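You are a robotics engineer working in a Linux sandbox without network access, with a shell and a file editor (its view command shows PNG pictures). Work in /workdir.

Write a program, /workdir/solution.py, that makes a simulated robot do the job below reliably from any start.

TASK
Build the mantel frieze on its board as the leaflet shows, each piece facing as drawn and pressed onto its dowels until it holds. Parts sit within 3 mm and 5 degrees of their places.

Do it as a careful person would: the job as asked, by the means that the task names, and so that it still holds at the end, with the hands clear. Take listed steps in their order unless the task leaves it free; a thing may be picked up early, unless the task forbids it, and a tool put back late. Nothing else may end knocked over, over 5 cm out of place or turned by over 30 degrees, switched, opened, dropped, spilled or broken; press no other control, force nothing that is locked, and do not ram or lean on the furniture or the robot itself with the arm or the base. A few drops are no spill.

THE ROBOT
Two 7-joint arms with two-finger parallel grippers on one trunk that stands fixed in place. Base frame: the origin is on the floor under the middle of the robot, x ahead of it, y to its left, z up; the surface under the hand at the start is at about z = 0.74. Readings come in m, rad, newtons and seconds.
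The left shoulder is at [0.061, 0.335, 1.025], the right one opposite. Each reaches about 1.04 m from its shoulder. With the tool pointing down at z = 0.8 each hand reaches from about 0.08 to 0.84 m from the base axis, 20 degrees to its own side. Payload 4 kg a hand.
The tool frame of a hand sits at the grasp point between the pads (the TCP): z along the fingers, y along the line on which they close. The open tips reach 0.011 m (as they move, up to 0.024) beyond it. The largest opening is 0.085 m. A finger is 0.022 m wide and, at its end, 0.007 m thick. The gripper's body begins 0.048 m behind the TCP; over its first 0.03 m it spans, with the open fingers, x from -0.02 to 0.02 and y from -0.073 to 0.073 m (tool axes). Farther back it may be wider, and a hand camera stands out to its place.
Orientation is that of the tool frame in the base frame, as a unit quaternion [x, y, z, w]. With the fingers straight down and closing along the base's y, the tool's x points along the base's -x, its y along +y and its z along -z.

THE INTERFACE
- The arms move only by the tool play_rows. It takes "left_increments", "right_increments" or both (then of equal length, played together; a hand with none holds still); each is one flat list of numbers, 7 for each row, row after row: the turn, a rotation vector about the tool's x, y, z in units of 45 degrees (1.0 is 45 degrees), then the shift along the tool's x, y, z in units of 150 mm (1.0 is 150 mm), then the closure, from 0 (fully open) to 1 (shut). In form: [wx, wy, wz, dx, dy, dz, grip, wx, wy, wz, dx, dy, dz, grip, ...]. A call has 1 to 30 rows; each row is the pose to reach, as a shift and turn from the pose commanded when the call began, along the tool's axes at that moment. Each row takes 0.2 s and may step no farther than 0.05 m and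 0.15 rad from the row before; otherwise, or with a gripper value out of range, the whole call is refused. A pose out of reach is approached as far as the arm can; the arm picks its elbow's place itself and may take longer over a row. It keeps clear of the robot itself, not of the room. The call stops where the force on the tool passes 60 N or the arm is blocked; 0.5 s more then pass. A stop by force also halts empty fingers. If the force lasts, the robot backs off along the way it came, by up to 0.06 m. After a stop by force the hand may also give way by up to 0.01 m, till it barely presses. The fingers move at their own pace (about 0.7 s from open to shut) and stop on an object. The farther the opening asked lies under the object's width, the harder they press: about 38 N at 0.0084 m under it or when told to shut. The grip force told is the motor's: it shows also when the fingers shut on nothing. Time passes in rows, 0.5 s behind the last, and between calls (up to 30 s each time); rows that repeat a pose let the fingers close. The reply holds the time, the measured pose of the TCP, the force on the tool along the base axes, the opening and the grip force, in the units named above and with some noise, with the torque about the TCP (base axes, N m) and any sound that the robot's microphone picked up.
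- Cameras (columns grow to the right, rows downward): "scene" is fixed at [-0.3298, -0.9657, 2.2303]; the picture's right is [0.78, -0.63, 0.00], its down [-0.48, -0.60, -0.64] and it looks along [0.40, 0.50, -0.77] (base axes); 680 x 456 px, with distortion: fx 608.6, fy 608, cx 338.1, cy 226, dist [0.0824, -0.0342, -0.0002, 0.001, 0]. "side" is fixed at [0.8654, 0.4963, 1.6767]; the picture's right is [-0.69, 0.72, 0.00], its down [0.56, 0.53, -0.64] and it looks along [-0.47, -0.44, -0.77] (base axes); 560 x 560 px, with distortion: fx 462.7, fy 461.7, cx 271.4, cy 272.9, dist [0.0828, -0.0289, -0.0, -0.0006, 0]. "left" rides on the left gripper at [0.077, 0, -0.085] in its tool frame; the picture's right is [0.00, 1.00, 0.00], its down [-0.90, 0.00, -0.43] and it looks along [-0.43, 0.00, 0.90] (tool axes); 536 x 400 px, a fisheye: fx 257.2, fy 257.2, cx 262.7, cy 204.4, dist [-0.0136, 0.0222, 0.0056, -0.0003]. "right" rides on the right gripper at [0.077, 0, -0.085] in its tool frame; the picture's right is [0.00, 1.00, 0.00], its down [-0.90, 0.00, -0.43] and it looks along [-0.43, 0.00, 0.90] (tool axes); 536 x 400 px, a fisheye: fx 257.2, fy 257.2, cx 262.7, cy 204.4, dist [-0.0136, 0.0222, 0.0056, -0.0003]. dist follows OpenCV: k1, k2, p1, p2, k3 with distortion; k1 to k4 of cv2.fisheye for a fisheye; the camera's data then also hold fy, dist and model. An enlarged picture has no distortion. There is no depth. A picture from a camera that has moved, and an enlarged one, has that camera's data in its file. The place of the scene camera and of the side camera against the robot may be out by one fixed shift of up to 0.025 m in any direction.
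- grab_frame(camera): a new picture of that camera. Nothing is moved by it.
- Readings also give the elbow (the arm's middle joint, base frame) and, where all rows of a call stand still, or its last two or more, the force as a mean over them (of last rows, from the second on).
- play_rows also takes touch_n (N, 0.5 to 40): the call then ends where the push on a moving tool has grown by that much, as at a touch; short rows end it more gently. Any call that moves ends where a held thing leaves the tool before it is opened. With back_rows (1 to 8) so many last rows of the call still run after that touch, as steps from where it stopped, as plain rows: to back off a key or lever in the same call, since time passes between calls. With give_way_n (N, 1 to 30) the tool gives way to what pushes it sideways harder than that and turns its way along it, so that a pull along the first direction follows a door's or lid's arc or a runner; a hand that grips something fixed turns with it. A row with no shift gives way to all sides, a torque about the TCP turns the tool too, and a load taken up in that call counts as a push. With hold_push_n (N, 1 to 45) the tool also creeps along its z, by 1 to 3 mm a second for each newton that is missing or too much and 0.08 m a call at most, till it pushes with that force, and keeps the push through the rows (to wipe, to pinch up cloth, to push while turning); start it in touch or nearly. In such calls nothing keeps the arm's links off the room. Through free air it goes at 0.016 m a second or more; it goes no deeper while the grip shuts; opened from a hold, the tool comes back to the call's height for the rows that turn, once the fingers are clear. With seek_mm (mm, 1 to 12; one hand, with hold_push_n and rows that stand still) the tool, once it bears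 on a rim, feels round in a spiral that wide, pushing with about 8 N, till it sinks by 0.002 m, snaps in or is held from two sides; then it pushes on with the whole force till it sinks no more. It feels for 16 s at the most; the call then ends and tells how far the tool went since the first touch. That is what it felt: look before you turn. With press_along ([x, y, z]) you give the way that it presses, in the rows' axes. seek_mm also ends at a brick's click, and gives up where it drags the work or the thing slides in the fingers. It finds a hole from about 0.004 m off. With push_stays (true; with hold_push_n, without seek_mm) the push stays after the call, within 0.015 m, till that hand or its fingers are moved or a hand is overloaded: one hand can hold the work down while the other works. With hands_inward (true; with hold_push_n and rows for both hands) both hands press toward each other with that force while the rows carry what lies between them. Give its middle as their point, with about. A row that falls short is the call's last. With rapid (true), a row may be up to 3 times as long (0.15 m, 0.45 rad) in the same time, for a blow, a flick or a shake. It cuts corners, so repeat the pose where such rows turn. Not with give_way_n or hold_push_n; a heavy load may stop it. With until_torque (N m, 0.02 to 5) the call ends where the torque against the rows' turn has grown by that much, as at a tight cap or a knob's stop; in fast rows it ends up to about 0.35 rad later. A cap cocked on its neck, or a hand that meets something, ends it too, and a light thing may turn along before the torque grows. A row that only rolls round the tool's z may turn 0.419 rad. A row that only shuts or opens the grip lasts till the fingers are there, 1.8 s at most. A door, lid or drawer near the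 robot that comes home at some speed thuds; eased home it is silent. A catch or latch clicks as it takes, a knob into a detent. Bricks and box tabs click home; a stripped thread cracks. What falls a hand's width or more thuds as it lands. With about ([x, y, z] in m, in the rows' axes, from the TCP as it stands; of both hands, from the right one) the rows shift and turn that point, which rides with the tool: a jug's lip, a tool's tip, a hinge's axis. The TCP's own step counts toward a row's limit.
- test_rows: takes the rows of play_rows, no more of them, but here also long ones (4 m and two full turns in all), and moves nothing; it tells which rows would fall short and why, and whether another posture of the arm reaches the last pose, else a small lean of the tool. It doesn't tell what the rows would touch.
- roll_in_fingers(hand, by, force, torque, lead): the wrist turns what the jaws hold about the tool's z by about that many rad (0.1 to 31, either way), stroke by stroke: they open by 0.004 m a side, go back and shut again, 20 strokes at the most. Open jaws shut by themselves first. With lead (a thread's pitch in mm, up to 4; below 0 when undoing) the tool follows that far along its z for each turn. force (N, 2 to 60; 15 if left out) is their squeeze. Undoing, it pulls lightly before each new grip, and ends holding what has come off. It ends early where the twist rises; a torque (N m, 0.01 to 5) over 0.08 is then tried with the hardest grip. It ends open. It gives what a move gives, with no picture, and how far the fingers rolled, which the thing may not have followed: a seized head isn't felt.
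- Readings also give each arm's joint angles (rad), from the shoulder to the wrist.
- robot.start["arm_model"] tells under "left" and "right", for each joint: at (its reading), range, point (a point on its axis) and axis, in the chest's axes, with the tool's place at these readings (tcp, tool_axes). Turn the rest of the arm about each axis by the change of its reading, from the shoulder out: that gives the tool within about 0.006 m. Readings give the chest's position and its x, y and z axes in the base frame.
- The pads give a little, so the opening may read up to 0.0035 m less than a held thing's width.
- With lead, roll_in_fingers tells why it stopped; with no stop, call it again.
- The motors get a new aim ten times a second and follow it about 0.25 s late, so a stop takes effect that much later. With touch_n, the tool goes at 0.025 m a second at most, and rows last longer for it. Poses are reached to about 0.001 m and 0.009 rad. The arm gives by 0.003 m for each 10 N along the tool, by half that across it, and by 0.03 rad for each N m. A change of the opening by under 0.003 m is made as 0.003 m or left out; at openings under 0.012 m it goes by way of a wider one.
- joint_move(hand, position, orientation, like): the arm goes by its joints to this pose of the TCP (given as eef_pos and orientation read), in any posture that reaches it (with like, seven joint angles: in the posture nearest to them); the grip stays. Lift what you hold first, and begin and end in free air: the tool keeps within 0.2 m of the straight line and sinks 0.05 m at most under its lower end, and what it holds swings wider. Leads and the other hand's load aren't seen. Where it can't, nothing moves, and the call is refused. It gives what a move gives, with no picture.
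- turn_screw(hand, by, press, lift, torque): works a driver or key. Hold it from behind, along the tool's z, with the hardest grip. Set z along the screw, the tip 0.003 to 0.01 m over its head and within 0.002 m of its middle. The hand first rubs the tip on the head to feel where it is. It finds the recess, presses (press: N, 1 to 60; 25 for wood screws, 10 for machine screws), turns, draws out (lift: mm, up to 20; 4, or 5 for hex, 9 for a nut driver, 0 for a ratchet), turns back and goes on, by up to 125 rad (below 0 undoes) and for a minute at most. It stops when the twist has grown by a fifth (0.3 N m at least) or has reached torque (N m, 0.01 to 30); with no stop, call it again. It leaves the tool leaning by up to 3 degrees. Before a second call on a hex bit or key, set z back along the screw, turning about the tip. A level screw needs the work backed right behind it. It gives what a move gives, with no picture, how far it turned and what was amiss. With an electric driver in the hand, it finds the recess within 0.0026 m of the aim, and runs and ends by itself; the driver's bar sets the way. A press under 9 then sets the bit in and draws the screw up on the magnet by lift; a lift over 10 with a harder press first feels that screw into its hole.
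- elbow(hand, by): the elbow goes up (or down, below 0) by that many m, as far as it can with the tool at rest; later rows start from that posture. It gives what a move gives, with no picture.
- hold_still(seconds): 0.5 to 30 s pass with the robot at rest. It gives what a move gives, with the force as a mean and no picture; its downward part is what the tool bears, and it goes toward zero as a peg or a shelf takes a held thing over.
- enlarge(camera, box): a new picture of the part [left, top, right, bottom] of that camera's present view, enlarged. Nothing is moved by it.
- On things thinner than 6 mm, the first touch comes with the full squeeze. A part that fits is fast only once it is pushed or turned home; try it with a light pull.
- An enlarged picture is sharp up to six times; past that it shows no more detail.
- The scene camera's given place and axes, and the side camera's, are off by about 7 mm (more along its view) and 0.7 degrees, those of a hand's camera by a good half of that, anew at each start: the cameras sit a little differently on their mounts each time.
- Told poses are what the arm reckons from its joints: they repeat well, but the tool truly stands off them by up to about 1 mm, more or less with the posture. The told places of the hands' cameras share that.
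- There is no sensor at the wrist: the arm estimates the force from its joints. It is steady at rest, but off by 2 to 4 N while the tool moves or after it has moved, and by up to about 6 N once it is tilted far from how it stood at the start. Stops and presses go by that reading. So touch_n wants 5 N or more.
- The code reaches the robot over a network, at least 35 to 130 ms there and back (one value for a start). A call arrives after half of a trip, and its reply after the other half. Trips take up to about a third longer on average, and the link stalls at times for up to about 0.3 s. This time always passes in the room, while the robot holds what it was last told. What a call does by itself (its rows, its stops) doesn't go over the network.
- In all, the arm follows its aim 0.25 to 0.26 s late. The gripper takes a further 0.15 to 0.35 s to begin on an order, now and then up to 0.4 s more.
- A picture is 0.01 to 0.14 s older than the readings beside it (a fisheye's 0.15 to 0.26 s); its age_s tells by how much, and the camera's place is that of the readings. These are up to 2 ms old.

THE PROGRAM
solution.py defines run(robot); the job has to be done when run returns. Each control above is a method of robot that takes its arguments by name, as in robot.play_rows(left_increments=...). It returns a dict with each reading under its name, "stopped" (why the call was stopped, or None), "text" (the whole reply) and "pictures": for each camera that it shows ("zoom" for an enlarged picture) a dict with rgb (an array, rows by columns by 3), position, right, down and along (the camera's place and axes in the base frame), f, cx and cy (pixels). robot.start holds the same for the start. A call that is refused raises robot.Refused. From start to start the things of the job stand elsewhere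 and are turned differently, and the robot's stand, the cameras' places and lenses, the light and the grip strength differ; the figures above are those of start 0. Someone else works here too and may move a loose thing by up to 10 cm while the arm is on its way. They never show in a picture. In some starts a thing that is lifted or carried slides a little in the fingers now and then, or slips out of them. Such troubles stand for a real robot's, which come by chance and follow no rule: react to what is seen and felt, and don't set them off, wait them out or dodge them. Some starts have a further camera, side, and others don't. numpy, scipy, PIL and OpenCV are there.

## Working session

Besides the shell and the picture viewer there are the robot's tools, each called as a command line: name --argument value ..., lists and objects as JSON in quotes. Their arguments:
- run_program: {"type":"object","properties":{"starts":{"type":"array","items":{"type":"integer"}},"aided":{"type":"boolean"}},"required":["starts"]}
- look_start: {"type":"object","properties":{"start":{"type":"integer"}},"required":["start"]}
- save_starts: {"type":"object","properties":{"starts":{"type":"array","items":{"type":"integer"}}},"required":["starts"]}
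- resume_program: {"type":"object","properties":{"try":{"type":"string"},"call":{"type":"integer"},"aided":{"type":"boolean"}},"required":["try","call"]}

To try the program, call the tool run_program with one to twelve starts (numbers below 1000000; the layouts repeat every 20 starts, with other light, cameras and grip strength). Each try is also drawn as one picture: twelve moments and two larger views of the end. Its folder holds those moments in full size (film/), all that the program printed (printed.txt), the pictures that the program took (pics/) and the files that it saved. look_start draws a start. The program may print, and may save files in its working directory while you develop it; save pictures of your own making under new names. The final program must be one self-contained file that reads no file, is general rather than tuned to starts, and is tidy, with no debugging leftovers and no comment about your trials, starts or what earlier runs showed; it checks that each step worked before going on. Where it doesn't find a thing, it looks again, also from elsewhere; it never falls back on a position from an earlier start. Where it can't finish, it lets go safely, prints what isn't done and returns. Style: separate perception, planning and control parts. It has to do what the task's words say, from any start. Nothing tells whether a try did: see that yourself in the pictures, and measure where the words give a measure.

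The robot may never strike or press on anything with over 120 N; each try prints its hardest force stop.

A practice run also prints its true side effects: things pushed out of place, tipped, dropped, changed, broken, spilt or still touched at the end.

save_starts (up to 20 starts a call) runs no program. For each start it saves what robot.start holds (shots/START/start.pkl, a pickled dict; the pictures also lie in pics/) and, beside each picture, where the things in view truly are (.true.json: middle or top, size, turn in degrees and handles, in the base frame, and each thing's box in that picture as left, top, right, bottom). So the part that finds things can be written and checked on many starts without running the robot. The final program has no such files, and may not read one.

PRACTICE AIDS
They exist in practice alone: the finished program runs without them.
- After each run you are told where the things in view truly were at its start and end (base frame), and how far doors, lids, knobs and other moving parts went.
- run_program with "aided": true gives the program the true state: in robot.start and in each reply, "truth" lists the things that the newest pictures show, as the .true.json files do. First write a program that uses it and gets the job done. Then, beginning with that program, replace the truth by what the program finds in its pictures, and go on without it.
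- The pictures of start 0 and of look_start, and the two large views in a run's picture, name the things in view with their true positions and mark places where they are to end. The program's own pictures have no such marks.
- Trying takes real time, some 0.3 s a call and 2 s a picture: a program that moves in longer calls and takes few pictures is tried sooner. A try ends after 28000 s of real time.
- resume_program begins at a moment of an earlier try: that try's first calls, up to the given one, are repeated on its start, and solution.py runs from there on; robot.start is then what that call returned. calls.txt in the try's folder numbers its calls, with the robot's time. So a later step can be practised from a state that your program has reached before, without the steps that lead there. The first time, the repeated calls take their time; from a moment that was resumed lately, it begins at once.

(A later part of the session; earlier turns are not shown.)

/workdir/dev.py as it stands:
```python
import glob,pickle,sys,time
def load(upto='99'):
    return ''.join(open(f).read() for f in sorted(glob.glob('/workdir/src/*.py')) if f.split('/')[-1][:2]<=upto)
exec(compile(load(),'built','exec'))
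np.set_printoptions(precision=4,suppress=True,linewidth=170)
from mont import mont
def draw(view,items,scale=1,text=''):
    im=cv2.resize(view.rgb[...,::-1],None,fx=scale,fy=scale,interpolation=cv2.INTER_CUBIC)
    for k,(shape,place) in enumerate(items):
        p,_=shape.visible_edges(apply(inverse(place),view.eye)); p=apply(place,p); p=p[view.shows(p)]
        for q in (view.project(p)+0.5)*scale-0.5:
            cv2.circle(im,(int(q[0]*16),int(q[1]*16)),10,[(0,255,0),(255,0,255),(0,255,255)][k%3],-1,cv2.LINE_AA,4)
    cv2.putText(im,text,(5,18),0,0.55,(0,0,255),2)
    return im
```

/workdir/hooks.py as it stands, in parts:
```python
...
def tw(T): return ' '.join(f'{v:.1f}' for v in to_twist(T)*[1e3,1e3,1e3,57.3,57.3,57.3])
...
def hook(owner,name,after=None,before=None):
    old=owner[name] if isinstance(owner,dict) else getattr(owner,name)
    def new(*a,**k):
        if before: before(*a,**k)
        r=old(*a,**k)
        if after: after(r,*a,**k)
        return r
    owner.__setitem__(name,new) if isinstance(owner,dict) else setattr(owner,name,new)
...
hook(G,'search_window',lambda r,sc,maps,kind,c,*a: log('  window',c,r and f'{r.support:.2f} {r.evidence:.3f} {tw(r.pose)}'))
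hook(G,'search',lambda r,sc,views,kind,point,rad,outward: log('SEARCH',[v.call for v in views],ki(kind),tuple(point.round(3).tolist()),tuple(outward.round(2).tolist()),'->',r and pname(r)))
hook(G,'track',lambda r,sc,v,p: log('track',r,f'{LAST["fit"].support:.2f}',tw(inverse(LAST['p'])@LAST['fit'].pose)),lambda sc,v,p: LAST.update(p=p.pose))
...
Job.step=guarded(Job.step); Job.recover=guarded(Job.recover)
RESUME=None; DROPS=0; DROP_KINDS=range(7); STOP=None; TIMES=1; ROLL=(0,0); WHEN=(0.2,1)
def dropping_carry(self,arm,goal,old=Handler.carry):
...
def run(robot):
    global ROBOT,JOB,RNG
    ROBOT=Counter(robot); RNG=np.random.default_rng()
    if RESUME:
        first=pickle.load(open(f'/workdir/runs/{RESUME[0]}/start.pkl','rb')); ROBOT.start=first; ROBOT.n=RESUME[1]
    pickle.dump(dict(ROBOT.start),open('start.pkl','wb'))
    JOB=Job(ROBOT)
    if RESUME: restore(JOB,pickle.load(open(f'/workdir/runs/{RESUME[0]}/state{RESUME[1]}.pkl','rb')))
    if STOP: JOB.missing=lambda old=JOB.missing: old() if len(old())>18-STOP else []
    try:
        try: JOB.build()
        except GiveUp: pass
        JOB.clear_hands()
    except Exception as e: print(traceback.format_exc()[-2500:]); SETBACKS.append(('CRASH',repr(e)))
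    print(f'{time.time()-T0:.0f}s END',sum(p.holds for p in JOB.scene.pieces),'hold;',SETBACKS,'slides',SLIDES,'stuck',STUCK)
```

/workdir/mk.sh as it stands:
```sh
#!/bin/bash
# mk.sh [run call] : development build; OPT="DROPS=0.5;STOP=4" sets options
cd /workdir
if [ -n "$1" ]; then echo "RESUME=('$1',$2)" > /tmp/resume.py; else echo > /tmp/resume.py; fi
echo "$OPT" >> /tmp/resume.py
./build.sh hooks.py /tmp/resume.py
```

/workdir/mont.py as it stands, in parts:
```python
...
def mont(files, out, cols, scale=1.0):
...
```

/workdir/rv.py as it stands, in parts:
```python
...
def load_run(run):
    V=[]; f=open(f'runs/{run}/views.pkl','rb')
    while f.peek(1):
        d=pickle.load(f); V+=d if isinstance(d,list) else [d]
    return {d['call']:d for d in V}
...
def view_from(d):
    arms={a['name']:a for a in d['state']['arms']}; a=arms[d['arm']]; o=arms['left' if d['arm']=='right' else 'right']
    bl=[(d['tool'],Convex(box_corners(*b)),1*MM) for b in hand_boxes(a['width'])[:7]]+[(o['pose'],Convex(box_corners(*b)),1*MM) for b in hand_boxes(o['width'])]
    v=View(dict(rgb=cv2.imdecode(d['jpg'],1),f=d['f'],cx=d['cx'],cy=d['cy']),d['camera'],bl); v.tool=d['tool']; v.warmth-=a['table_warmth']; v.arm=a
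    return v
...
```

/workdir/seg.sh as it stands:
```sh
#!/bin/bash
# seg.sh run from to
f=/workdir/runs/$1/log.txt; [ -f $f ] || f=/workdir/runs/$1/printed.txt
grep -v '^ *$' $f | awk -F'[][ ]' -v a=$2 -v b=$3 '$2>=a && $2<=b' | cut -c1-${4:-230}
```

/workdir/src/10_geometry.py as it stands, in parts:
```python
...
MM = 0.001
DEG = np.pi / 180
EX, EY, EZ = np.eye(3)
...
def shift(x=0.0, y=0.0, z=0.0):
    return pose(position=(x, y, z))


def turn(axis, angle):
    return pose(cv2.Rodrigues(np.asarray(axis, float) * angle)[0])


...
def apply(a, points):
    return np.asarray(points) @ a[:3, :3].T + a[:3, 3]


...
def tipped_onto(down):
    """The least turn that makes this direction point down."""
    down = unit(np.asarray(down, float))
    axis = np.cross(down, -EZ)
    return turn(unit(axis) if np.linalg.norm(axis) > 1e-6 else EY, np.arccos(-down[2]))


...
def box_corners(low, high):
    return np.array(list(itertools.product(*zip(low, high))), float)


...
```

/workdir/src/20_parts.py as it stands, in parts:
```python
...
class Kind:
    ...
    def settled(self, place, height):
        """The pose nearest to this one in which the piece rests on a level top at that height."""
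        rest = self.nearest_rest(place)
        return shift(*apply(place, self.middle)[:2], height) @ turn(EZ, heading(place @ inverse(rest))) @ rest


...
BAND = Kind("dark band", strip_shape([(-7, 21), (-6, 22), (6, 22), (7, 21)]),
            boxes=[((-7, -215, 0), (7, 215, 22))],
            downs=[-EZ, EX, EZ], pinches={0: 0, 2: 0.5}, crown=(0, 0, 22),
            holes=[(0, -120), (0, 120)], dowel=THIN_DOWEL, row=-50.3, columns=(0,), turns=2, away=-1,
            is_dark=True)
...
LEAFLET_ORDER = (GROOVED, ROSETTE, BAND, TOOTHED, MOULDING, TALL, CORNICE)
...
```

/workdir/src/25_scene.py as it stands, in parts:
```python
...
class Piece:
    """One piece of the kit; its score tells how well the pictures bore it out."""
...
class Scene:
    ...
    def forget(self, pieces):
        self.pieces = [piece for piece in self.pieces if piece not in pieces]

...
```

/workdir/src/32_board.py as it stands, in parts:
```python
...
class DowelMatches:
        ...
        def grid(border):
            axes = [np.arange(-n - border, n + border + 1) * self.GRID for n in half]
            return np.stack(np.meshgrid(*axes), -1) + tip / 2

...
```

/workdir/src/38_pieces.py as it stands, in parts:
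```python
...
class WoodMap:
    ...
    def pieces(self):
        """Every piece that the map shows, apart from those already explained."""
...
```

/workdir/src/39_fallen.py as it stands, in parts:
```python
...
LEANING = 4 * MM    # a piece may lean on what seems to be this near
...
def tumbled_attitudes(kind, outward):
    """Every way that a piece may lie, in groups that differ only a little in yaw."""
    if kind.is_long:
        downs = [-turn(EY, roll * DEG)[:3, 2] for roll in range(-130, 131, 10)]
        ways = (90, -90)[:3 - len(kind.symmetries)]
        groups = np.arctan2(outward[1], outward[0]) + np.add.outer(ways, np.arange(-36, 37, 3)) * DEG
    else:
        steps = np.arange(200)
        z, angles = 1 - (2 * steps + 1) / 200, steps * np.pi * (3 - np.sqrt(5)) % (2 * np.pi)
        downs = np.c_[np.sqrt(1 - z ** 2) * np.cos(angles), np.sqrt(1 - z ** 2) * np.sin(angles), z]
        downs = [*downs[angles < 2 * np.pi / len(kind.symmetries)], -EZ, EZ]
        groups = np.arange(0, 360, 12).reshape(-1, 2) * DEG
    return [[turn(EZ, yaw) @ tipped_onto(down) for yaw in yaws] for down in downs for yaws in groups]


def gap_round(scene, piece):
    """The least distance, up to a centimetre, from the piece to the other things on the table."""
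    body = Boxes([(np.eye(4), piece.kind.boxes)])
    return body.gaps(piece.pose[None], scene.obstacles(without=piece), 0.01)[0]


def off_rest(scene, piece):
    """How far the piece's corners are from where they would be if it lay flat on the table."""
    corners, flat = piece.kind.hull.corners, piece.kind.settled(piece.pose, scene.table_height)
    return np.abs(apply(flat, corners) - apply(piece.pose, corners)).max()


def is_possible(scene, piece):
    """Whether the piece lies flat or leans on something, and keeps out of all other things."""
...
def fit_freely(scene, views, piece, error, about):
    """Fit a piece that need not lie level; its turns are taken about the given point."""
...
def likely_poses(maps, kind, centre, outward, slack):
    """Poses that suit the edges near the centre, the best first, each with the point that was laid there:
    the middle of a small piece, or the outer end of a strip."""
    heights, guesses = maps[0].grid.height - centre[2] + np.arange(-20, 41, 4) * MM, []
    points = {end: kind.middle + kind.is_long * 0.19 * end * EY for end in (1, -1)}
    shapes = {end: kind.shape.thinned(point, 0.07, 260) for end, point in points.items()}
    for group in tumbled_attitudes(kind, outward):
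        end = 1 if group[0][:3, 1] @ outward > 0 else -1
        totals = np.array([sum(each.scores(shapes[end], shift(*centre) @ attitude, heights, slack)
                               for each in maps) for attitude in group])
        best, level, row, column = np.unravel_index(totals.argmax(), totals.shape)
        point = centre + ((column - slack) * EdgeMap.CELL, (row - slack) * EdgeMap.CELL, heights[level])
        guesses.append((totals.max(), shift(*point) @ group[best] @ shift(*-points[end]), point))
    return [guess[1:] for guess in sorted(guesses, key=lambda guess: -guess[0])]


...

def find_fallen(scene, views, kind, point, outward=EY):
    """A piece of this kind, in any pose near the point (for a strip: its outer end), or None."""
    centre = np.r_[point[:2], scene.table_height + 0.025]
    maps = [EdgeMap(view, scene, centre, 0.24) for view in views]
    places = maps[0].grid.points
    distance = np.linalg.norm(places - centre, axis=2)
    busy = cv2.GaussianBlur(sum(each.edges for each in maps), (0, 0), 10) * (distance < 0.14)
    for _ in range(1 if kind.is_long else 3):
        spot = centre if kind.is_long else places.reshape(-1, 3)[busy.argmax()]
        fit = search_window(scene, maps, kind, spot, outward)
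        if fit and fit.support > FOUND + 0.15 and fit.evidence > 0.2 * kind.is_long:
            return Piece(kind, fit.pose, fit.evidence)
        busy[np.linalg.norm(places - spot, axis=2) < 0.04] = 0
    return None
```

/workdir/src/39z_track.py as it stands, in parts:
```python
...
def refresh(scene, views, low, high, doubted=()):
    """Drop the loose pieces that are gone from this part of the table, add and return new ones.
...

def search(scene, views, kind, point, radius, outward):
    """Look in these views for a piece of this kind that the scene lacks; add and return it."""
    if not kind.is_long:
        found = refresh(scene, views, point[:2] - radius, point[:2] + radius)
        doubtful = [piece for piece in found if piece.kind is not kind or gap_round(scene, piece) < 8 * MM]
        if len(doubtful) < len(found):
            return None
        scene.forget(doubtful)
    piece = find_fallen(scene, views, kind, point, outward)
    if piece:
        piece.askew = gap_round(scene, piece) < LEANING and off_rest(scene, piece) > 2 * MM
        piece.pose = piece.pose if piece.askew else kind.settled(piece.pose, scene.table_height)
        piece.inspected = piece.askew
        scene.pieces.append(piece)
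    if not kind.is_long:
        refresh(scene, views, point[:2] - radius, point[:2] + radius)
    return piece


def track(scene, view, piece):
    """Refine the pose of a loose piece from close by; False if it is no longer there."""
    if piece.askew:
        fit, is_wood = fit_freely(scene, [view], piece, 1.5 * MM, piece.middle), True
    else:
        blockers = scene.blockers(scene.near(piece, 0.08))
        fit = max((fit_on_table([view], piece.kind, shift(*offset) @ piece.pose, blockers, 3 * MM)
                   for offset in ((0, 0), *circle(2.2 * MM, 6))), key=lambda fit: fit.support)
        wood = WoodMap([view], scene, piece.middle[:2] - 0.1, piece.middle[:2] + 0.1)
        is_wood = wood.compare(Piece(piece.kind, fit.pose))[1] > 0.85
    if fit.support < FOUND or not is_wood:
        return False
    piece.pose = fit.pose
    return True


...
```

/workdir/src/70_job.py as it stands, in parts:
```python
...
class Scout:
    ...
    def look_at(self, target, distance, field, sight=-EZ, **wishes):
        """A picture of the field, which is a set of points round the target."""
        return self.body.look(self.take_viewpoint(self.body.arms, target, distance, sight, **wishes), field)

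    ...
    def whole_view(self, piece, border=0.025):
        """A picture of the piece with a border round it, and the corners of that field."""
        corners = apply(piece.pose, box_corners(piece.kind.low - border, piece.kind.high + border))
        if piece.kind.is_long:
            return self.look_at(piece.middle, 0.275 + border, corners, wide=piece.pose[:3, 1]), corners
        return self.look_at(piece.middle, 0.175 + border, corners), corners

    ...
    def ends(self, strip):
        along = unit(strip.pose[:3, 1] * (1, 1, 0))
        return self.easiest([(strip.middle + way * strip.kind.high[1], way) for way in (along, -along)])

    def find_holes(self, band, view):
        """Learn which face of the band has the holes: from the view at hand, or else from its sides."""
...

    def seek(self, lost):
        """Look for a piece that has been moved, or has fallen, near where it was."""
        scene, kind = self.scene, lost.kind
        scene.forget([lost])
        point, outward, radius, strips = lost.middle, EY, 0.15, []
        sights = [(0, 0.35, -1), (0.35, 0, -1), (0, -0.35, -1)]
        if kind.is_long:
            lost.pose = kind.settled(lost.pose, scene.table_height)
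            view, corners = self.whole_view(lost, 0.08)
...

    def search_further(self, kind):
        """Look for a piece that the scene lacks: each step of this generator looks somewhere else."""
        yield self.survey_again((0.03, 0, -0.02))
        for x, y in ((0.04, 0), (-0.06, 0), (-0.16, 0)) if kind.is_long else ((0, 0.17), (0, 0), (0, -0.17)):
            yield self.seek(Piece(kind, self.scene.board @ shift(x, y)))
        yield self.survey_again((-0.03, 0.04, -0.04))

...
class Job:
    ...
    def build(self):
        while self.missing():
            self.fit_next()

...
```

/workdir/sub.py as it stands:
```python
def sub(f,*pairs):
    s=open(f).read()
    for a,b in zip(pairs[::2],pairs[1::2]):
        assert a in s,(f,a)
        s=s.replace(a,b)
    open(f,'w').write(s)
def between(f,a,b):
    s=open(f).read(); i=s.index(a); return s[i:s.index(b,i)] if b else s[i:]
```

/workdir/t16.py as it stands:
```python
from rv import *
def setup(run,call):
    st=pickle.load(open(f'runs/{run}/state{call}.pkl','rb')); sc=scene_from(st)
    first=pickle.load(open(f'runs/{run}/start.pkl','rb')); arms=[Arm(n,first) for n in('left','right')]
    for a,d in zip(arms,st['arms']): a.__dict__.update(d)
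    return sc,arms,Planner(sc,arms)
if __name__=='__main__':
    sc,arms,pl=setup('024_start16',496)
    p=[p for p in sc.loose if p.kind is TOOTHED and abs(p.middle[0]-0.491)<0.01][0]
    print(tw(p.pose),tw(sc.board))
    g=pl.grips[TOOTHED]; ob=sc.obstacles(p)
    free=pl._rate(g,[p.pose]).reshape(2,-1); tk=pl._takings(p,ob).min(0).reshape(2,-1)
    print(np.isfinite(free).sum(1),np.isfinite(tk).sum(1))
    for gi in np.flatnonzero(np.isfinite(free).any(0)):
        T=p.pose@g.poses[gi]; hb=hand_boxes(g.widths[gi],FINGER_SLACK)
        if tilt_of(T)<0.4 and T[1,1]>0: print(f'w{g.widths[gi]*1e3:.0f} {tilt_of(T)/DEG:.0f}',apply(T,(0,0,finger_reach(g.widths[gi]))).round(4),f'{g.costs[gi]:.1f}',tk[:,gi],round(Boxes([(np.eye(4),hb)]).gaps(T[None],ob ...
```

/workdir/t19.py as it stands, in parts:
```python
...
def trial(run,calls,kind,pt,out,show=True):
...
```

```bash
cd /workdir; cat t19.py; grep -H 'SEARCH' runs/0*/printed.txt | grep '\] [246] (' | cut -c1-190
```

```text
from t16 import *
import dev
def trial(run,calls,kind,pt,out,show=True):
    R=load_run(run); V=[view_from(R[c]) for c in calls]; sc=scene_from(R[calls[-1]]['state']); sc.forget([p for p in sc.loose if p.kind is kind and kind.is_long])
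    L=[]; o=dev.fit_freely
    def ff(*a):
        r=o(*a); L.append((f'{r.support:.2f}',tw(r.pose),'from',tw(a[2].pose),bool(is_possible(sc,Piece(kind,r.pose))))); return r
    dev.fit_freely=ff; t=time.time()
    p=find_fallen(sc,V,kind,np.array(pt),np.array(out,float)); dev.fit_freely=o
    print("     ",calls,p and (tw(p.pose),round(float(p.score),3)),f'{time.time()-t:.0f}s'); [print('   ',*l) for l in sorted(L)[::-1][:6 if show else 0]]
    return V,sc,p
if __name__=='__main__':
    trial('024_start14',[326,328,331],BAND,(0.558,0.214,.74),(0,1,0))
runs/021_start11/printed.txt:[280 553s 401] SEARCH [276, 278, 280] 2 (0.386, 0.24, 0.739) (0.0, 1.0, -0.0) -> dark0(0.386,0.024,-0) 0.56
runs/021_start11/printed.txt:[296 607s 442] SEARCH [292, 294, 296] 2 (0.386, 0.24, 0.739) (0.0, 1.0, 0.0) -> dark0(0.386,0.024,-0) 0.57 ASKEW z0.752 up[-0. -0.  1.]
runs/021_start11/printed.txt:[311 666s 1204] SEARCH [305, 307, 311] 2 (0.386, 0.239, 0.739) (0.0, 1.0, -0.0) -> dark0(0.385,0.024,-0) 0.65
runs/021_start9/printed.txt:[513 1117s 1889] SEARCH [509, 511, 513] 4 (0.378, 0.281, 0.74) (-0.0, 1.0, 0.0) -> roun0(0.378,0.066,0) 0.38
runs/021_start9/printed.txt:[529 1174s 1934] SEARCH [525, 527, 529] 4 (0.379, 0.281, 0.74) (-0.0, 1.0, 0.0) -> roun0(0.378,0.066,0) 0.32
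runs/021_start9/printed.txt:[545 1232s 1978] SEARCH [541, 543, 545] 4 (0.379, 0.281, 0.74) (-0.0, 1.0, 0.0) -> roun0(0.378,0.066,0) 0.34
runs/021_start9/printed.txt:[561 1290s 2023] SEARCH [557, 559, 561] 4 (0.379, 0.281, 0.74) (0.0, 1.0, 0.0) -> roun0(0.378,0.066,0) 0.34
runs/021_start9/printed.txt:[577 1350s 2060] SEARCH [573, 575, 577] 4 (0.379, 0.281, 0.74) (-0.0, 1.0, 0.0) -> roun0(0.378,0.066,0) 0.33
runs/021_start9/printed.txt:[593 1409s 2097] SEARCH [589, 591, 593] 4 (0.379, 0.281, 0.74) (-0.0, 1.0, 0.0) -> roun0(0.378,0.066,0) 0.33
runs/021_start9/printed.txt:[609 1466s 2133] SEARCH [605, 607, 609] 4 (0.379, 0.281, 0.74) (-0.0, 1.0, 0.0) -> roun0(0.378,0.066,0) 0.33
runs/023_start9/printed.txt:[510 1050s 470] SEARCH [506, 508, 510] 4 (0.377, 0.281, 0.74) (-0.01, 1.0, -0.0) -> roun2(0.382,0.066,-0) 0.36 ASKEW z0.750 up[ 0.72  0.   -0.69]
runs/023_start9/printed.txt:[524 1101s 502] SEARCH [519, 521, 524] 4 (0.382, 0.281, 0.74) (-0.0, 1.0, 0.0) -> roun1(0.378,0.066,-171) 0.47 ASKEW z0.752 up[-0.01  0.   -1.  ]
runs/023_start9/printed.txt:[538 1153s 533] SEARCH [533, 535, 538] 4 (0.377, 0.281, 0.74) (-0.0, 1.0, 0.0) -> roun2(0.378,0.066,163) 0.42 ASKEW z0.753 up[ 0.  0. -1.]
runs/023_start9/printed.txt:[552 1204s 565] SEARCH [547, 549, 552] 4 (0.377, 0.281, 0.74) (-0.0, 1.0, -0.0) -> roun0(0.378,0.066,0) 0.41
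runs/023_start9/printed.txt:[575 1269s 602] SEARCH [571, 573, 575] 4 (0.379, 0.28, 0.74) (0.0, 1.0, -0.0) -> roun0(0.378,0.067,-0) 0.38
runs/024_start14/printed.txt:[331 705s 428] SEARCH [326, 328, 331] 2 (0.558, 0.214, 0.74) (-0.0, 1.0, 0.0) -> dark1(0.552,-0.008,-20) 0.21 ASKEW z0.781 up[-0.95  0.02 -0.32]
runs/024_start14/printed.txt:[407 936s 551] SEARCH [401, 403, 407] 2 (0.451, 0.214, 0.74) (0.0, 1.0, 0.0) -> dark0(0.512,-0.006,-0) 0.28 ASKEW z0.750 up[ 0.   -0.01  1.  ]
runs/025_start15/printed.txt:[364 749s 342] SEARCH [360, 362, 364] 2 (0.555, -0.265, 0.74) (-0.0, -1.0, -0.0) -> dark1(0.514,-0.050,180) 0.38 ASKEW z0.764 up[ 0.9   0.   -0.44]
runs/025_start15/printed.txt:[401 850s 404] SEARCH [397, 399, 401] 2 (0.513, -0.265, 0.74) (-0.0, -1.0, -0.0) -> dark1(0.513,-0.050,-180) 0.38 ASKEW z0.763 up[ 0.92 -0.   -0.39]
runs/025_start15/printed.txt:[499 1148s 574] SEARCH [495, 497, 499] 2 (0.65, -0.266, 0.74) (-0.0, -1.0, -0.0) -> None
runs/025_start15/printed.txt:[512 1190s 602] SEARCH [508, 510, 512] 2 (0.55, -0.266, 0.74) (-0.0, -1.0, -0.0) -> None
runs/025_start15/printed.txt:[526 1235s 631] SEARCH [522, 524, 526] 2 (0.45, -0.266, 0.74) (-0.0, -1.0, -0.0) -> dark1(0.409,-0.081,-1) 0.12 ASKEW z0.777 up[-0.99  0.14  0.01]
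runs/025_start15/printed.txt:[557 1319s 677] SEARCH [553, 555, 557] 2 (0.43, -0.275, 0.74) (-0.0, -1.0, 0.0) -> dark0(0.428,-0.061,180) 0.61
runs/025_start15/printed.txt:[575 1386s 715] SEARCH [567, 571, 575] 2 (0.408, -0.293, 0.74) (-0.01, -1.0, -0.0) -> None
runs/025_start15/printed.txt:[635 1582s 821] SEARCH [631, 633, 635] 2 (0.65, -0.266, 0.74) (-0.0, -1.0, -0.0) -> None
runs/025_start15/printed.txt:[648 1626s 853] SEARCH [644, 646, 648] 2 (0.55, -0.266, 0.74) (-0.0, -1.0, -0.0) -> None
runs/025_start15/printed.txt:[662 1673s 888] SEARCH [658, 660, 662] 2 (0.45, -0.266, 0.74) (-0.0, -1.0, -0.0) -> dark1(0.411,-0.081,1) 0.10 ASKEW z0.767 up[-0.97  0.09 -0.24]
runs/025_start15/printed.txt:[728 1881s 997] SEARCH [724, 726, 728] 2 (0.65, -0.266, 0.74) (-0.0, -1.0, -0.0) -> None
runs/025_start15/printed.txt:[741 1926s 1027] SEARCH [737, 739, 741] 2 (0.55, -0.266, 0.74) (-0.0, -1.0, -0.0) -> None
runs/025_start15/printed.txt:[759 1997s 1062] SEARCH [751, 755, 759] 2 (0.41, -0.297, 0.74) (-0.01, -1.0, -0.0) -> dark0(0.411,-0.084,-1) 0.41 ASKEW z0.754 up[-0.1  -0.    0.99]
runs/025_start15/printed.txt:[784 2082s 1103] SEARCH [780, 782, 784] 2 (0.408, -0.298, 0.74) (-0.01, -1.0, -0.0) -> None
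runs/025_start15/printed.txt:[850 2304s 1200] SEARCH [846, 848, 850] 2 (0.65, -0.266, 0.74) (-0.0, -1.0, -0.0) -> None
runs/025_start15/printed.txt:[863 2349s 1228] SEARCH [859, 861, 863] 2 (0.55, -0.266, 0.74) (-0.0, -1.0, -0.0) -> None
runs/025_start15/printed.txt:[877 2397s 1256] SEARCH [873, 875, 877] 2 (0.45, -0.266, 0.74) (-0.0, -1.0, -0.0) -> dark1(0.409,-0.081,-1) 0.12 ASKEW z0.779 up[-0.99  0.15  0.01]
runs/025_start15/printed.txt:[908 2488s 1298] SEARCH [904, 906, 908] 2 (0.43, -0.276, 0.74) (-0.0, -1.0, 0.0) -> dark0(0.428,-0.061,180) 0.59
runs/025_start15/printed.txt:[922 2537s 1327] SEARCH [918, 920, 922] 2 (0.408, -0.294, 0.74) (-0.01, -1.0, -0.0) -> dark0(0.411,-0.083,179) 0.57 ASKEW z0.753 up[ 0. -0.  1.]
runs/025_start15/printed.txt:[951 2632s 1371] SEARCH [947, 949, 951] 2 (0.41, -0.298, 0.74) (-0.01, -1.0, -0.0) -> None
runs/025_start15/printed.txt:[1004 2810s 1449] SEARCH [1000, 1002, 1004] 2 (0.65, -0.266, 0.74) (-0.0, -1.0, -0.0) -> None
runs/025_start15/printed.txt:[1017 2855s 1477] SEARCH [1013, 1015, 1017] 2 (0.55, -0.266, 0.74) (-0.0, -1.0, -0.0) -> None
runs/025_start15/printed.txt:[1031 2903s 1506] SEARCH [1027, 1029, 1031] 2 (0.45, -0.266, 0.74) (-0.0, -1.0, -0.0) -> dark0(0.410,-0.083,-1) 0.36
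runs/025_start15/printed.txt:[1066 3010s 1554] SEARCH [1062, 1064, 1066] 2 (0.43, -0.277, 0.74) (0.0, -1.0, -0.0) -> dark0(0.428,-0.062,-0) 0.52
runs/025_start15/printed.txt:[1093 3090s 1592] SEARCH [1089, 1091, 1093] 2 (0.429, -0.277, 0.74) (-0.0, -1.0, 0.0) -> dark0(0.428,-0.061,-0) 0.52
runs/025_start15/printed.txt:[1120 3169s 1630] SEARCH [1116, 1118, 1120] 2 (0.429, -0.277, 0.74) (-0.0, -1.0, 0.0) -> dark0(0.428,-0.061,-0) 0.52
runs/025_start15/printed.txt:[1147 3247s 1667] SEARCH [1143, 1145, 1147] 2 (0.429, -0.277, 0.74) (-0.01, -1.0, 0.0) -> dark0(0.428,-0.061,180) 0.51
runs/025_start15/printed.txt:[1175 3328s 1704] SEARCH [1171, 1173, 1175] 2 (0.43, -0.275, 0.74) (0.01, -1.0, -0.0) -> dark0(0.428,-0.060,-0) 0.53
runs/025_start15/printed.txt:[1203 3411s 1743] SEARCH [1199, 1201, 1203] 2 (0.43, -0.276, 0.74) (-0.0, -1.0, 0.0) -> dark0(0.428,-0.060,-0) 0.53
runs/025_start15/printed.txt:[1230 3493s 1780] SEARCH [1226, 1228, 1230] 2 (0.429, -0.276, 0.74) (-0.0, -1.0, 0.0) -> dark0(0.428,-0.060,-0) 0.53
runs/025_start15/printed.txt:[1257 3574s 1816] SEARCH [1253, 1255, 1257] 2 (0.429, -0.277, 0.74) (-0.01, -1.0, 0.0) -> dark0(0.428,-0.060,-0) 0.53
runs/025_start15/printed.txt:[1285 3656s 1851] SEARCH [1281, 1283, 1285] 2 (0.43, -0.276, 0.74) (0.01, -1.0, -0.0) -> dark0(0.428,-0.060,-0) 0.51
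runs/025_start15/printed.txt:[1313 3736s 1886] SEARCH [1309, 1311, 1313] 2 (0.43, -0.275, 0.74) (-0.0, -1.0, 0.0) -> dark0(0.428,-0.060,-0) 0.52
runs/025_start15/printed.txt:[1340 3815s 1920] SEARCH [1336, 1338, 1340] 2 (0.429, -0.277, 0.74) (-0.0, -1.0, 0.0) -> dark0(0.428,-0.060,-0) 0.53
runs/026_start21/printed.txt:[352 735s 359] SEARCH [348, 350, 352] 2 (0.651, 0.314, 0.74) (0.0, 1.0, 0.0) -> None
runs/026_start21/printed.txt:[365 781s 388] SEARCH [360, 362, 365] 2 (0.551, 0.314, 0.74) (0.0, 1.0, 0.0) -> None
runs/026_start21/printed.txt:[379 830s 419] SEARCH [374, 376, 379] 2 (0.451, 0.314, 0.74) (0.0, 1.0, 0.0) -> dark0(0.361,0.075,-179) 0.85
```

```bash
cd /workdir; cat > t43.py <<'E'
from t19 import *
for run,calls,k,pt,out in [('036_start65',[464,466,468],2,(0.324,0.033,0.74),(-0.8,-0.59,0)),
 ('032_start65',[289,293,295],2,(0.444,-0.223,0.74),(0,-1,0)),('032_start65',[389,391,393],2,(0.377,0.203,0.74),(-0.01,1,0)),
 ('035_start65',[336,338,340],2,(0.386,-0.243,0.74),(0.01,-1,0)),('035_start65',[367,372,374],2,(0.38,0.202,0.74),(-0.01,1,0)),('035_start65',[433,435,437],2,(0.38,0.202,0.74),(-0.01,1,0)),
 ('035_start65',[419,421,424],2,(0.5,0.214,0.74),(0,1,0)),
 ('024_start14',[326,328,331],2,(0.558,0.214,0.74),(0,1,0)),('025_start15',[360,362,364],2,(0.555,-0.265,0.74),(0,-1,0)),('025_start15',[397,399,401],2,(0.513,-0.265,0.74),(0,-1,0)),
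 ('023_start9',[506,508,510],4,(0.377,0.281,0.74),(-0.01,1,0))]:
    print(run,end=''); trial(run,calls,LEAFLET_ORDER[k],pt,out,False); sys.stdout.flush()
E
python3 t43.py > /tmp/old43.txt 2>&1 &
sleep 3; cat > ed1.py <<'E'
from sub import *
sub('src/39_fallen.py','''    """Every way that a piece may lie, in groups that differ only a little in yaw."""
    if kind.is_long:
''','''    """Every way that a piece may lie, in groups that differ only a little in yaw or slope."""
    slopes = np.array([0, 7, -7] if kind.is_long else [0]) * DEG
    if kind.is_long:
''','''    return [[turn(EZ, yaw) @ tipped_onto(down) for yaw in yaws] for down in downs for yaws in groups]
''','''    return [[turn(EZ, yaw) @ turn(EX, slope) @ tipped_onto(down) for yaw in yaws for slope in slopes]
            for down in downs for yaws in groups]
''','''    heights, guesses = maps[0].grid.height - centre[2] + np.arange(-20, 41, 4) * MM, []
''','''    highest = 61 if kind.is_long else 41
    heights, guesses = maps[0].grid.height - centre[2] + np.arange(-20, highest, 4) * MM, []
''')
E
python3 ed1.py; python3 t43.py > /tmp/new43.txt 2>&1; wait; cat /tmp/old43.txt /tmp/new43.txt
```

```text
036_start65      [464, 466, 468] None 16s
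032_start65      [289, 293, 295] ('376.8 -13.2 766.5 0.5 30.6 0.5', 0.412) 17s
032_start65      [389, 391, 393] ('392.3 -14.6 767.6 144.9 0.8 -106.7', 0.471) 22s
035_start65      [336, 338, 340] ('375.8 -13.4 764.4 0.0 31.7 0.4', 0.718) 17s
035_start65      [367, 372, 374] None 18s
035_start65      [433, 435, 437] ('390.5 -10.3 756.6 150.4 0.9 -98.9', 0.246) 24s
035_start65      [419, 421, 424] None 13s
024_start14      [326, 328, 331] ('535.1 -2.0 785.4 8.6 2.0 155.6', 0.601) 13s
025_start15      [360, 362, 364] ('523.4 -50.3 768.7 0.1 -116.3 -0.0', 0.376) 20s
025_start15      [397, 399, 401] ('522.7 -50.0 767.5 0.1 -113.2 0.2', 0.375) 19s
023_start9      [506, 508, 510] ('378.5 65.8 739.1 0.1 -0.1 0.2', 0.363) 32s
036_start65      [464, 466, 468] None 40s
032_start65      [289, 293, 295] ('376.8 -13.2 766.5 0.5 30.6 0.5', 0.412) 46s
032_start65      [389, 391, 393] ('380.7 1.3 749.7 127.1 0.6 -127.2', 0.454) 56s
035_start65      [336, 338, 340] ('375.8 -13.4 764.4 0.0 31.7 0.4', 0.718) 45s
035_start65      [367, 372, 374] None 42s
035_start65      [433, 435, 437] ('390.5 -10.3 756.6 150.4 0.9 -98.9', 0.246) 42s
035_start65      [419, 421, 424] None 40s
024_start14      [326, 328, 331] ('535.1 -2.0 785.4 8.6 2.0 155.6', 0.601) 35s
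025_start15      [360, 362, 364] ('523.4 -50.3 768.7 0.1 -116.3 -0.0', 0.376) 36s
025_start15      [397, 399, 401] ('522.7 -50.0 767.5 0.1 -113.3 0.1', 0.375) 35s
023_start9      [506, 508, 510] ('378.5 65.8 739.1 0.1 -0.1 0.2', 0.363) 92s
```

```bash
cd /workdir; cat > t44.py <<'E'
from t19 import *
V,sc,p=trial('036_start65',[464,466,468],BAND,(0.324,0.033,0.74),(-0.8,-0.59,0),True)
R=load_run('036_start65'); W=[view_from(R[c]) for c in (460,498,512)]
best=None
for roll in range(0,180,15):
  for pitch in (-6,-9):
    T=shift(0.502,0.161,0.79)@turn(EZ,-47*DEG)@turn(EX,pitch*DEG)@turn(EY,roll*DEG)@shift(*-BAND.middle)
    f=fit_freely(sc,W+V,Piece(BAND,T),4*MM,np.array([0.502,0.161,0.79]))
    if best is None or f.support>best.support: best=f
print(best.support,tw(best.pose),apply(best.pose,[(0,.215,.011),(0,-.215,.011)]),is_possible(sc,Piece(BAND,best.pose)),gap_round(sc,Piece(BAND,best.pose)))
f=fit_freely(sc,V,Piece(BAND,best.pose),2*MM,np.array([0.36,0.03,0.8])); print(f.support,f.evidence)
mont([draw(v,[(BAND.shape,best.pose)]) for v in W+V],'v/a.png',3,1)
E
python3 t44.py
```

```text
      [464, 466, 468] None 29s
    0.55 496.2 177.1 801.1 41.1 106.4 -38.6 from 499.3 181.2 799.0 45.8 114.6 -35.6 False
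    0.53 502.9 179.1 787.1 22.5 67.7 -45.5 from 507.9 180.8 782.5 14.6 49.9 -47.5 True
    0.52 513.1 183.0 781.2 17.0 55.9 -46.5 from 514.8 183.3 780.1 19.0 59.2 -46.7 True
    0.52 490.7 168.0 789.4 22.9 68.5 -45.4 from 488.8 166.5 795.7 27.8 77.8 -44.2 True
    0.51 488.6 170.1 802.4 41.2 106.6 -38.6 from 488.8 171.3 797.6 32.2 87.1 -42.6 False
    0.51 488.4 169.8 802.5 41.2 106.6 -38.6 from 489.6 172.6 801.3 41.2 105.5 -38.3 False
0.7804446795196616 503.0 163.3 800.6 69.8 161.2 -14.8 [[0.6595 0.306  0.7623]
 [0.3462 0.0166 0.8172]] True -0.0018588164412920872
0.7561353624341061 0.3300103356022559
```

View /workdir/v/a.png

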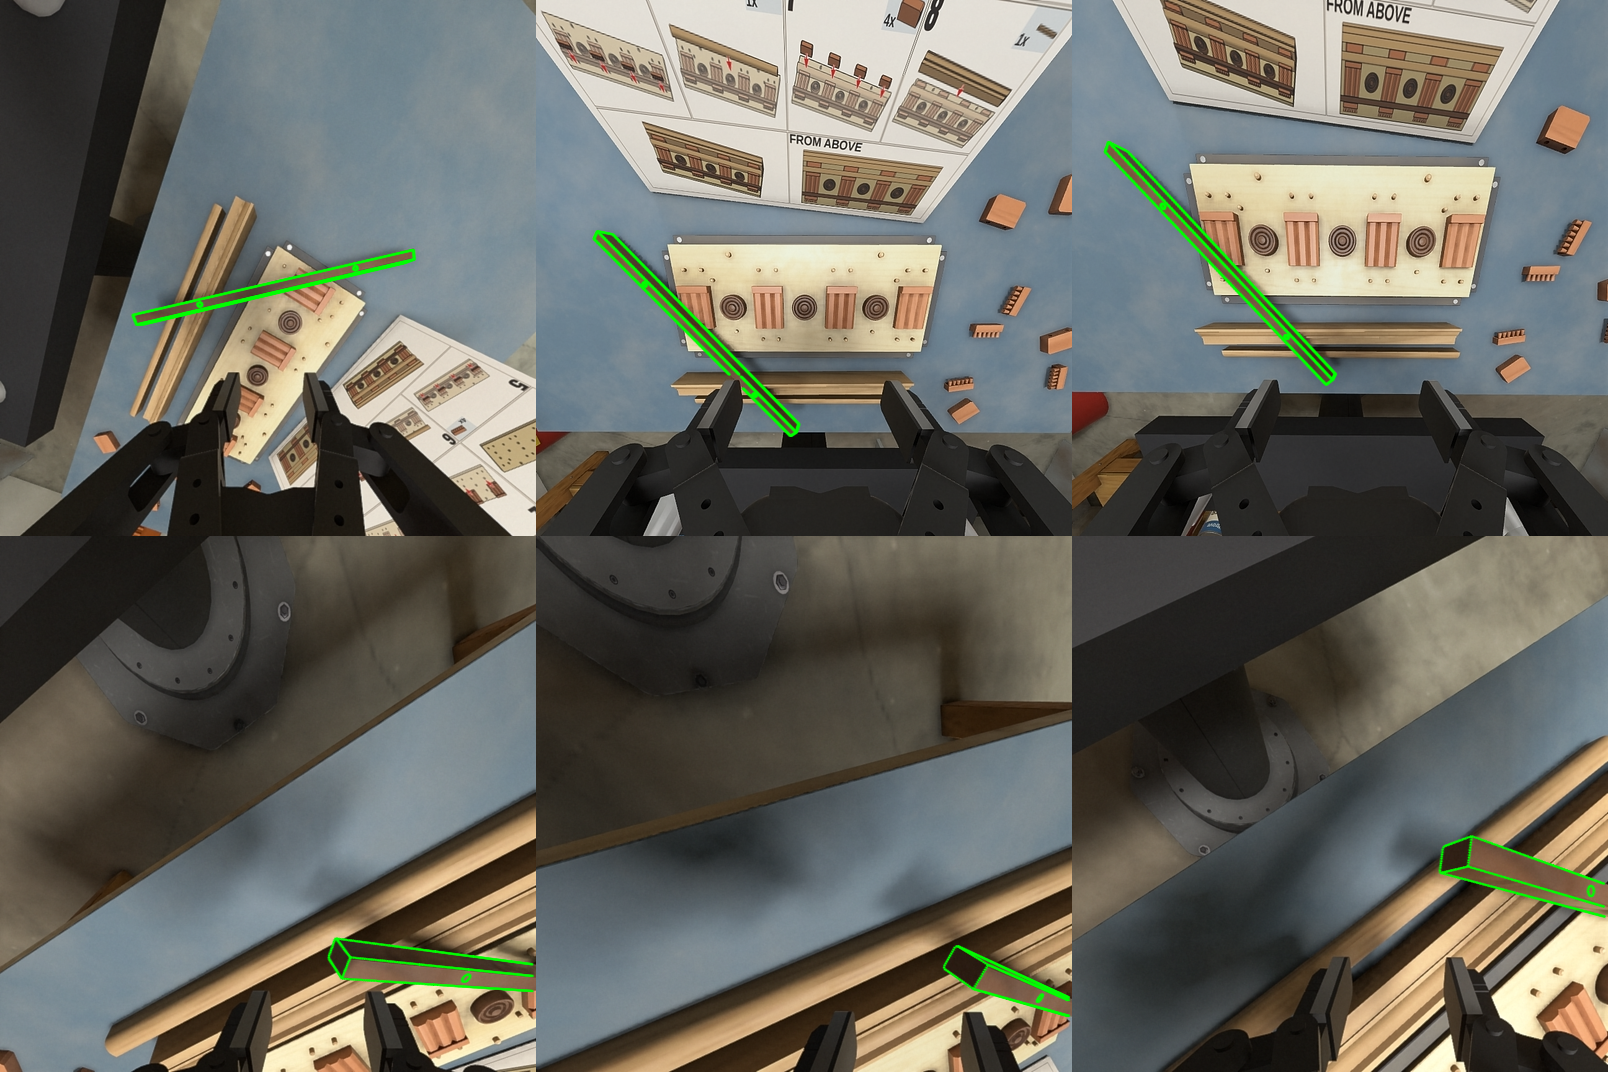

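```bash
cd /workdir; cat > ed1.py <<'E'
from sub import *
sub('src/39_fallen.py','''    highest = 61 if kind.is_long else 41
    heights, guesses = maps[0].grid.height - centre[2] + np.arange(-20, highest, 4) * MM, []
''','''    heights, guesses = maps[0].grid.height - centre[2] + np.arange(-20, 41, 4) * MM, []
''')
sub('src/70_job.py',between('src/70_job.py','    def seek(','    def search_further('),'''    def look_round(self, point, radius, sights):
        """Pictures, along each of these lines of sight, of the table round this point."""
        point = np.r_[point[:2], self.scene.table_height + 0.012]
        field = point + box_corners((-radius, -radius, 0), (radius, radius, 0))
        return [self.look_at(point, 2 * radius, field, sight) for sight in sights]

    def seek(self, lost):
        """Look for a piece that has been moved, or has fallen, near where it was."""
        self.scene.forget([lost])
        if lost.kind.is_long:
            self.seek_strip(lost)
        else:
            views = self.look_round(lost.middle, 0.15, [(0, 0.35, -1), (0.35, 0, -1), (0, -0.35, -1)])
            search(self.scene, views, lost.kind, lost.middle, 0.15)

    def seek_strip(self, lost):
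        """A strip that does not lie free on the table is made out from one of its ends."""
        scene, kind = self.scene, lost.kind
        lost.pose = kind.settled(lost.pose, scene.table_height)
        view, corners = self.whole_view(lost, 0.08)
        found = refresh(scene, [view], corners.min(0)[:2], corners.max(0)[:2])
        strips = [piece for piece in found if piece.kind.is_long]
        if any(gap_round(scene, piece) > 5 * MM for piece in strips):
            return
        scene.forget(found)
        for end, outward in self.ends((strips or [lost])[0]):
            views = self.look_round(end, 0.11, [-EZ - ahead * outward + aside * np.cross(EZ, outward)
                                                for ahead, aside in ((0.3, 0.35), (0.8, 0), (0.3, -0.35))])
            piece = add_fallen(scene, views, kind, end, outward)
            if piece:
                break
        else:
            scene.pieces += strips
            return
        if piece.askew:
            views.append(self.whole_view(piece)[0])
            rough, piece.pose = piece.pose, fit_freely(scene, views, piece, 4 * MM, end).pose
            if not is_possible(scene, piece):
                piece.pose = rough
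            if kind is BAND:
                self.find_holes(piece, views[-1])

''')
sub('src/39z_track.py',between('src/39z_track.py','def search(','def track('),'''def add_fallen(scene, views, kind, point, outward=EY):
    """Look in these views for a piece that need not lie flat; add it to the scene and return it, or None."""
    piece = find_fallen(scene, views, kind, point, outward)
    if piece:
        piece.askew = gap_round(scene, piece) < LEANING and off_rest(scene, piece) > 2 * MM
        piece.pose = piece.pose if piece.askew else kind.settled(piece.pose, scene.table_height)
        piece.inspected = piece.askew
        scene.pieces.append(piece)
    return piece


def search(scene, views, kind, point, radius):
    """Look in these views for a small piece of this kind that the scene lacks, and add it."""
    low, high = point[:2] - radius, point[:2] + radius
    found = refresh(scene, views, low, high)
    if not any(piece.kind is kind and gap_round(scene, piece) >= 8 * MM for piece in found):
        scene.forget(found)
        add_fallen(scene, views, kind, point)
        refresh(scene, views, low, high)


''')
sub('src/39_fallen.py','def find_fallen(scene, views, kind, point, outward=EY):','def find_fallen(scene, views, kind, point, outward):')
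sub('hooks.py',"hook(G,'search',lambda r,sc,views,kind,point,rad,outward:","hook(G,'add_fallen',lambda r,sc,views,kind,point,outward=EY:",
 "    try:\n        try: JOB.build()","    try:\n        if SEEK: JOB.scout.seek(Piece(LEAFLET_ORDER[SEEK[0]],shift(*SEEK[1:3],0.74)@turn(EZ,SEEK[3]*DEG)))\n        try: JOB.build()","RESUME=None;","SEEK=None; RESUME=None;")
E
python3 ed1.py; awk 'length>110' src/*.py; OPT="STOP=8;SEEK=(2,0.496,0.16,-53.6)" ./mk.sh 036_start65 468
```

```text
(no output)
```

resume_program --try "036_start65" --call 468

```text
start 65: the program ran to its end; ended at 1577 s after 136 calls; force stops 0; side effects: none; picture: runs/037_start65/film.png
truly, at the start (base frame, m): grooved block middle [0.747, 0.282, 0.748], turned -104.0 degrees; grooved block middle [0.397, 0.438, 0.748], turned 137.0 degrees; grooved block middle [0.44, 0.294, 0.748], turned -109.0 degrees; grooved block middle [0.547, 0.474, 0.748], turned 141.0 degrees; round rosette middle [0.283, 0.28, 0.747], turned -55.0 degrees; round rosette middle [0.3, 0.365, 0.747], turned 135.0 degrees; round rosette middle [0.707, 0.4, 0.747], turned 140.0 degrees; dark flat band middle [0.332, -0.018, 0.751], turned -90.0 degrees; toothed strip middle [0.375, -0.262, 0.748], turned 103.0 degrees; toothed strip middle [0.509, -0.332, 0.748], turned -89.0 degrees; toothed strip middle [0.562, -0.365, 0.748], turned 167.0 degrees; toothed strip middle [0.414, -0.497, 0.748], turned -168.0 degrees; rounded moulding middle [0.366, 0.0, 0.753], turned -90.0 degrees; tall block middle [0.488, -0.474, 0.747], turned -69.0 degrees; tall block middle [0.334, -0.336, 0.747], turned 133.0 degrees; tall block middle [0.718, -0.4, 0.747], turned 177.0 degrees
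truly, at the end (base frame, m): grooved block middle [0.552, -0.181, 0.767], turned -90.0 degrees; grooved block middle [0.552, 0.059, 0.767], turned -90.0 degrees; grooved block middle [0.552, 0.179, 0.767], turned -90.0 degrees; grooved block middle [0.552, -0.061, 0.767], turned -90.0 degrees; round rosette middle [0.552, -0.121, 0.765], turned -16.0 degrees; round rosette middle [0.552, -0.001, 0.765], turned -15.0 degrees; round rosette middle [0.552, 0.119, 0.765], turned 171.0 degrees; dark flat band middle [0.513, -0.089, 0.792], turned -154.0 degrees; toothed strip middle [0.375, -0.262, 0.748], turned 103.0 degrees; toothed strip middle [0.509, -0.332, 0.748], turned -89.0 degrees; toothed strip middle [0.562, -0.365, 0.748], turned 167.0 degrees; toothed strip middle [0.414, -0.497, 0.748], turned -168.0 degrees; rounded moulding middle [0.298, 0.058, 0.753], turned -97.0 degrees; tall block middle [0.488, -0.474, 0.747], turned -69.0 degrees; tall block middle [0.313, -0.386, 0.747], turned 134.0 degrees; tall block middle [0.718, -0.4, 0.747], turned 177.0 degrees
463s END 7 hold; [(487, 'right hand did not get to its pose'), (514, 'survey'), (603, 'survey'), (603, 'GIVEUP', 'no dark band is to be found')] slides [] stuck []
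```

```bash
cd /workdir; ./seg.sh 037_start65 263 2100 170 | head -70
```

```text
[472 1067s 173] refresh [0, 0, 0, 4, 1, 4, 1] corn0(0.423,0.074,5) 1.61, roun0(0.298,0.059,-7) 0.88
[472 1067s 173] == checkpoint dark band
[487 1116s 186]    MISS right -17.3 1.9 -26.0 1.6 -2.3 -1.7 goal [ 0.4953 -0.4651  1.0437] z [-0.1392  0.     -0.9903] x [-0.9903  0.      0.1392] post [ 0.5933  1.5605  
[487 1116s 186] SETBACK the right hand did not get to its pose
[487 1116s 186] == checkpoint dark band
[514 1199s 219] refresh [0, 0, 0, 4, 1, 4, 1] toot0(0.375,-0.261,-167) 0.26
[517 1215s 224] refresh [1, 0, 0, 4, 1, 4, 1] groo2(0.670,-0.009,23) 0.19
[526 1236s 252]   window [0.6002 0.2142 0.7647] None
[526 1236s 252] SEARCH [521, 523, 526] 2 (0.6, 0.214, 0.751) (0.0, 1.0, 0.0) -> None
[535 1278s 281]   window [ 0.5994 -0.2158  0.7647] 0.44 0.120 705.1 52.5 774.4 4.0 86.0 -4.3
[535 1278s 281] SEARCH [531, 533, 535] 2 (0.599, -0.216, 0.751) (-0.0, -1.0, -0.0) -> None
[540 1310s 289] refresh [0, 0, 0, 4, 1, 4, 1] 
[548 1330s 320]   window [ 0.4994 -0.2156  0.7647] 0.35 0.043 461.6 64.3 801.6 -2.1 -110.0 2.0
[548 1330s 320] SEARCH [542, 546, 548] 2 (0.499, -0.216, 0.751) (-0.0, -1.0, -0.0) -> None
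[556 1372s 353]   window [0.5002 0.2144 0.7647] 0.17 -0.014 499.1 5.3 778.6 68.4 8.4 164.4
[556 1372s 353] SEARCH [551, 553, 556] 2 (0.5, 0.214, 0.751) (0.0, 1.0, 0.0) -> None
[561 1406s 361] refresh [2, 0, 0, 4, 1, 4, 1] groo3(0.352,-0.187,-151) 0.07, groo2(0.419,-0.148,36) 0.06
[570 1429s 393]   window [0.4002 0.2146 0.7647] None
[570 1429s 393] SEARCH [565, 567, 570] 2 (0.4, 0.215, 0.751) (0.0, 1.0, 0.0) -> None
[579 1474s 429]   window [ 0.3994 -0.2154  0.7647] 0.21 0.015 558.7 4.9 792.9 41.5 131.5 -22.0
[579 1474s 429] SEARCH [573, 577, 579] 2 (0.399, -0.215, 0.751) (-0.0, -1.0, -0.0) -> None
[603 1565s 461] refresh [1, 0, 0, 4, 1, 4, 1] tall1(0.313,-0.386,44) 0.18, groo3(0.693,-0.006,26) 0.07
[603 1565s 461] GIVEUP no dark band is to be found
```

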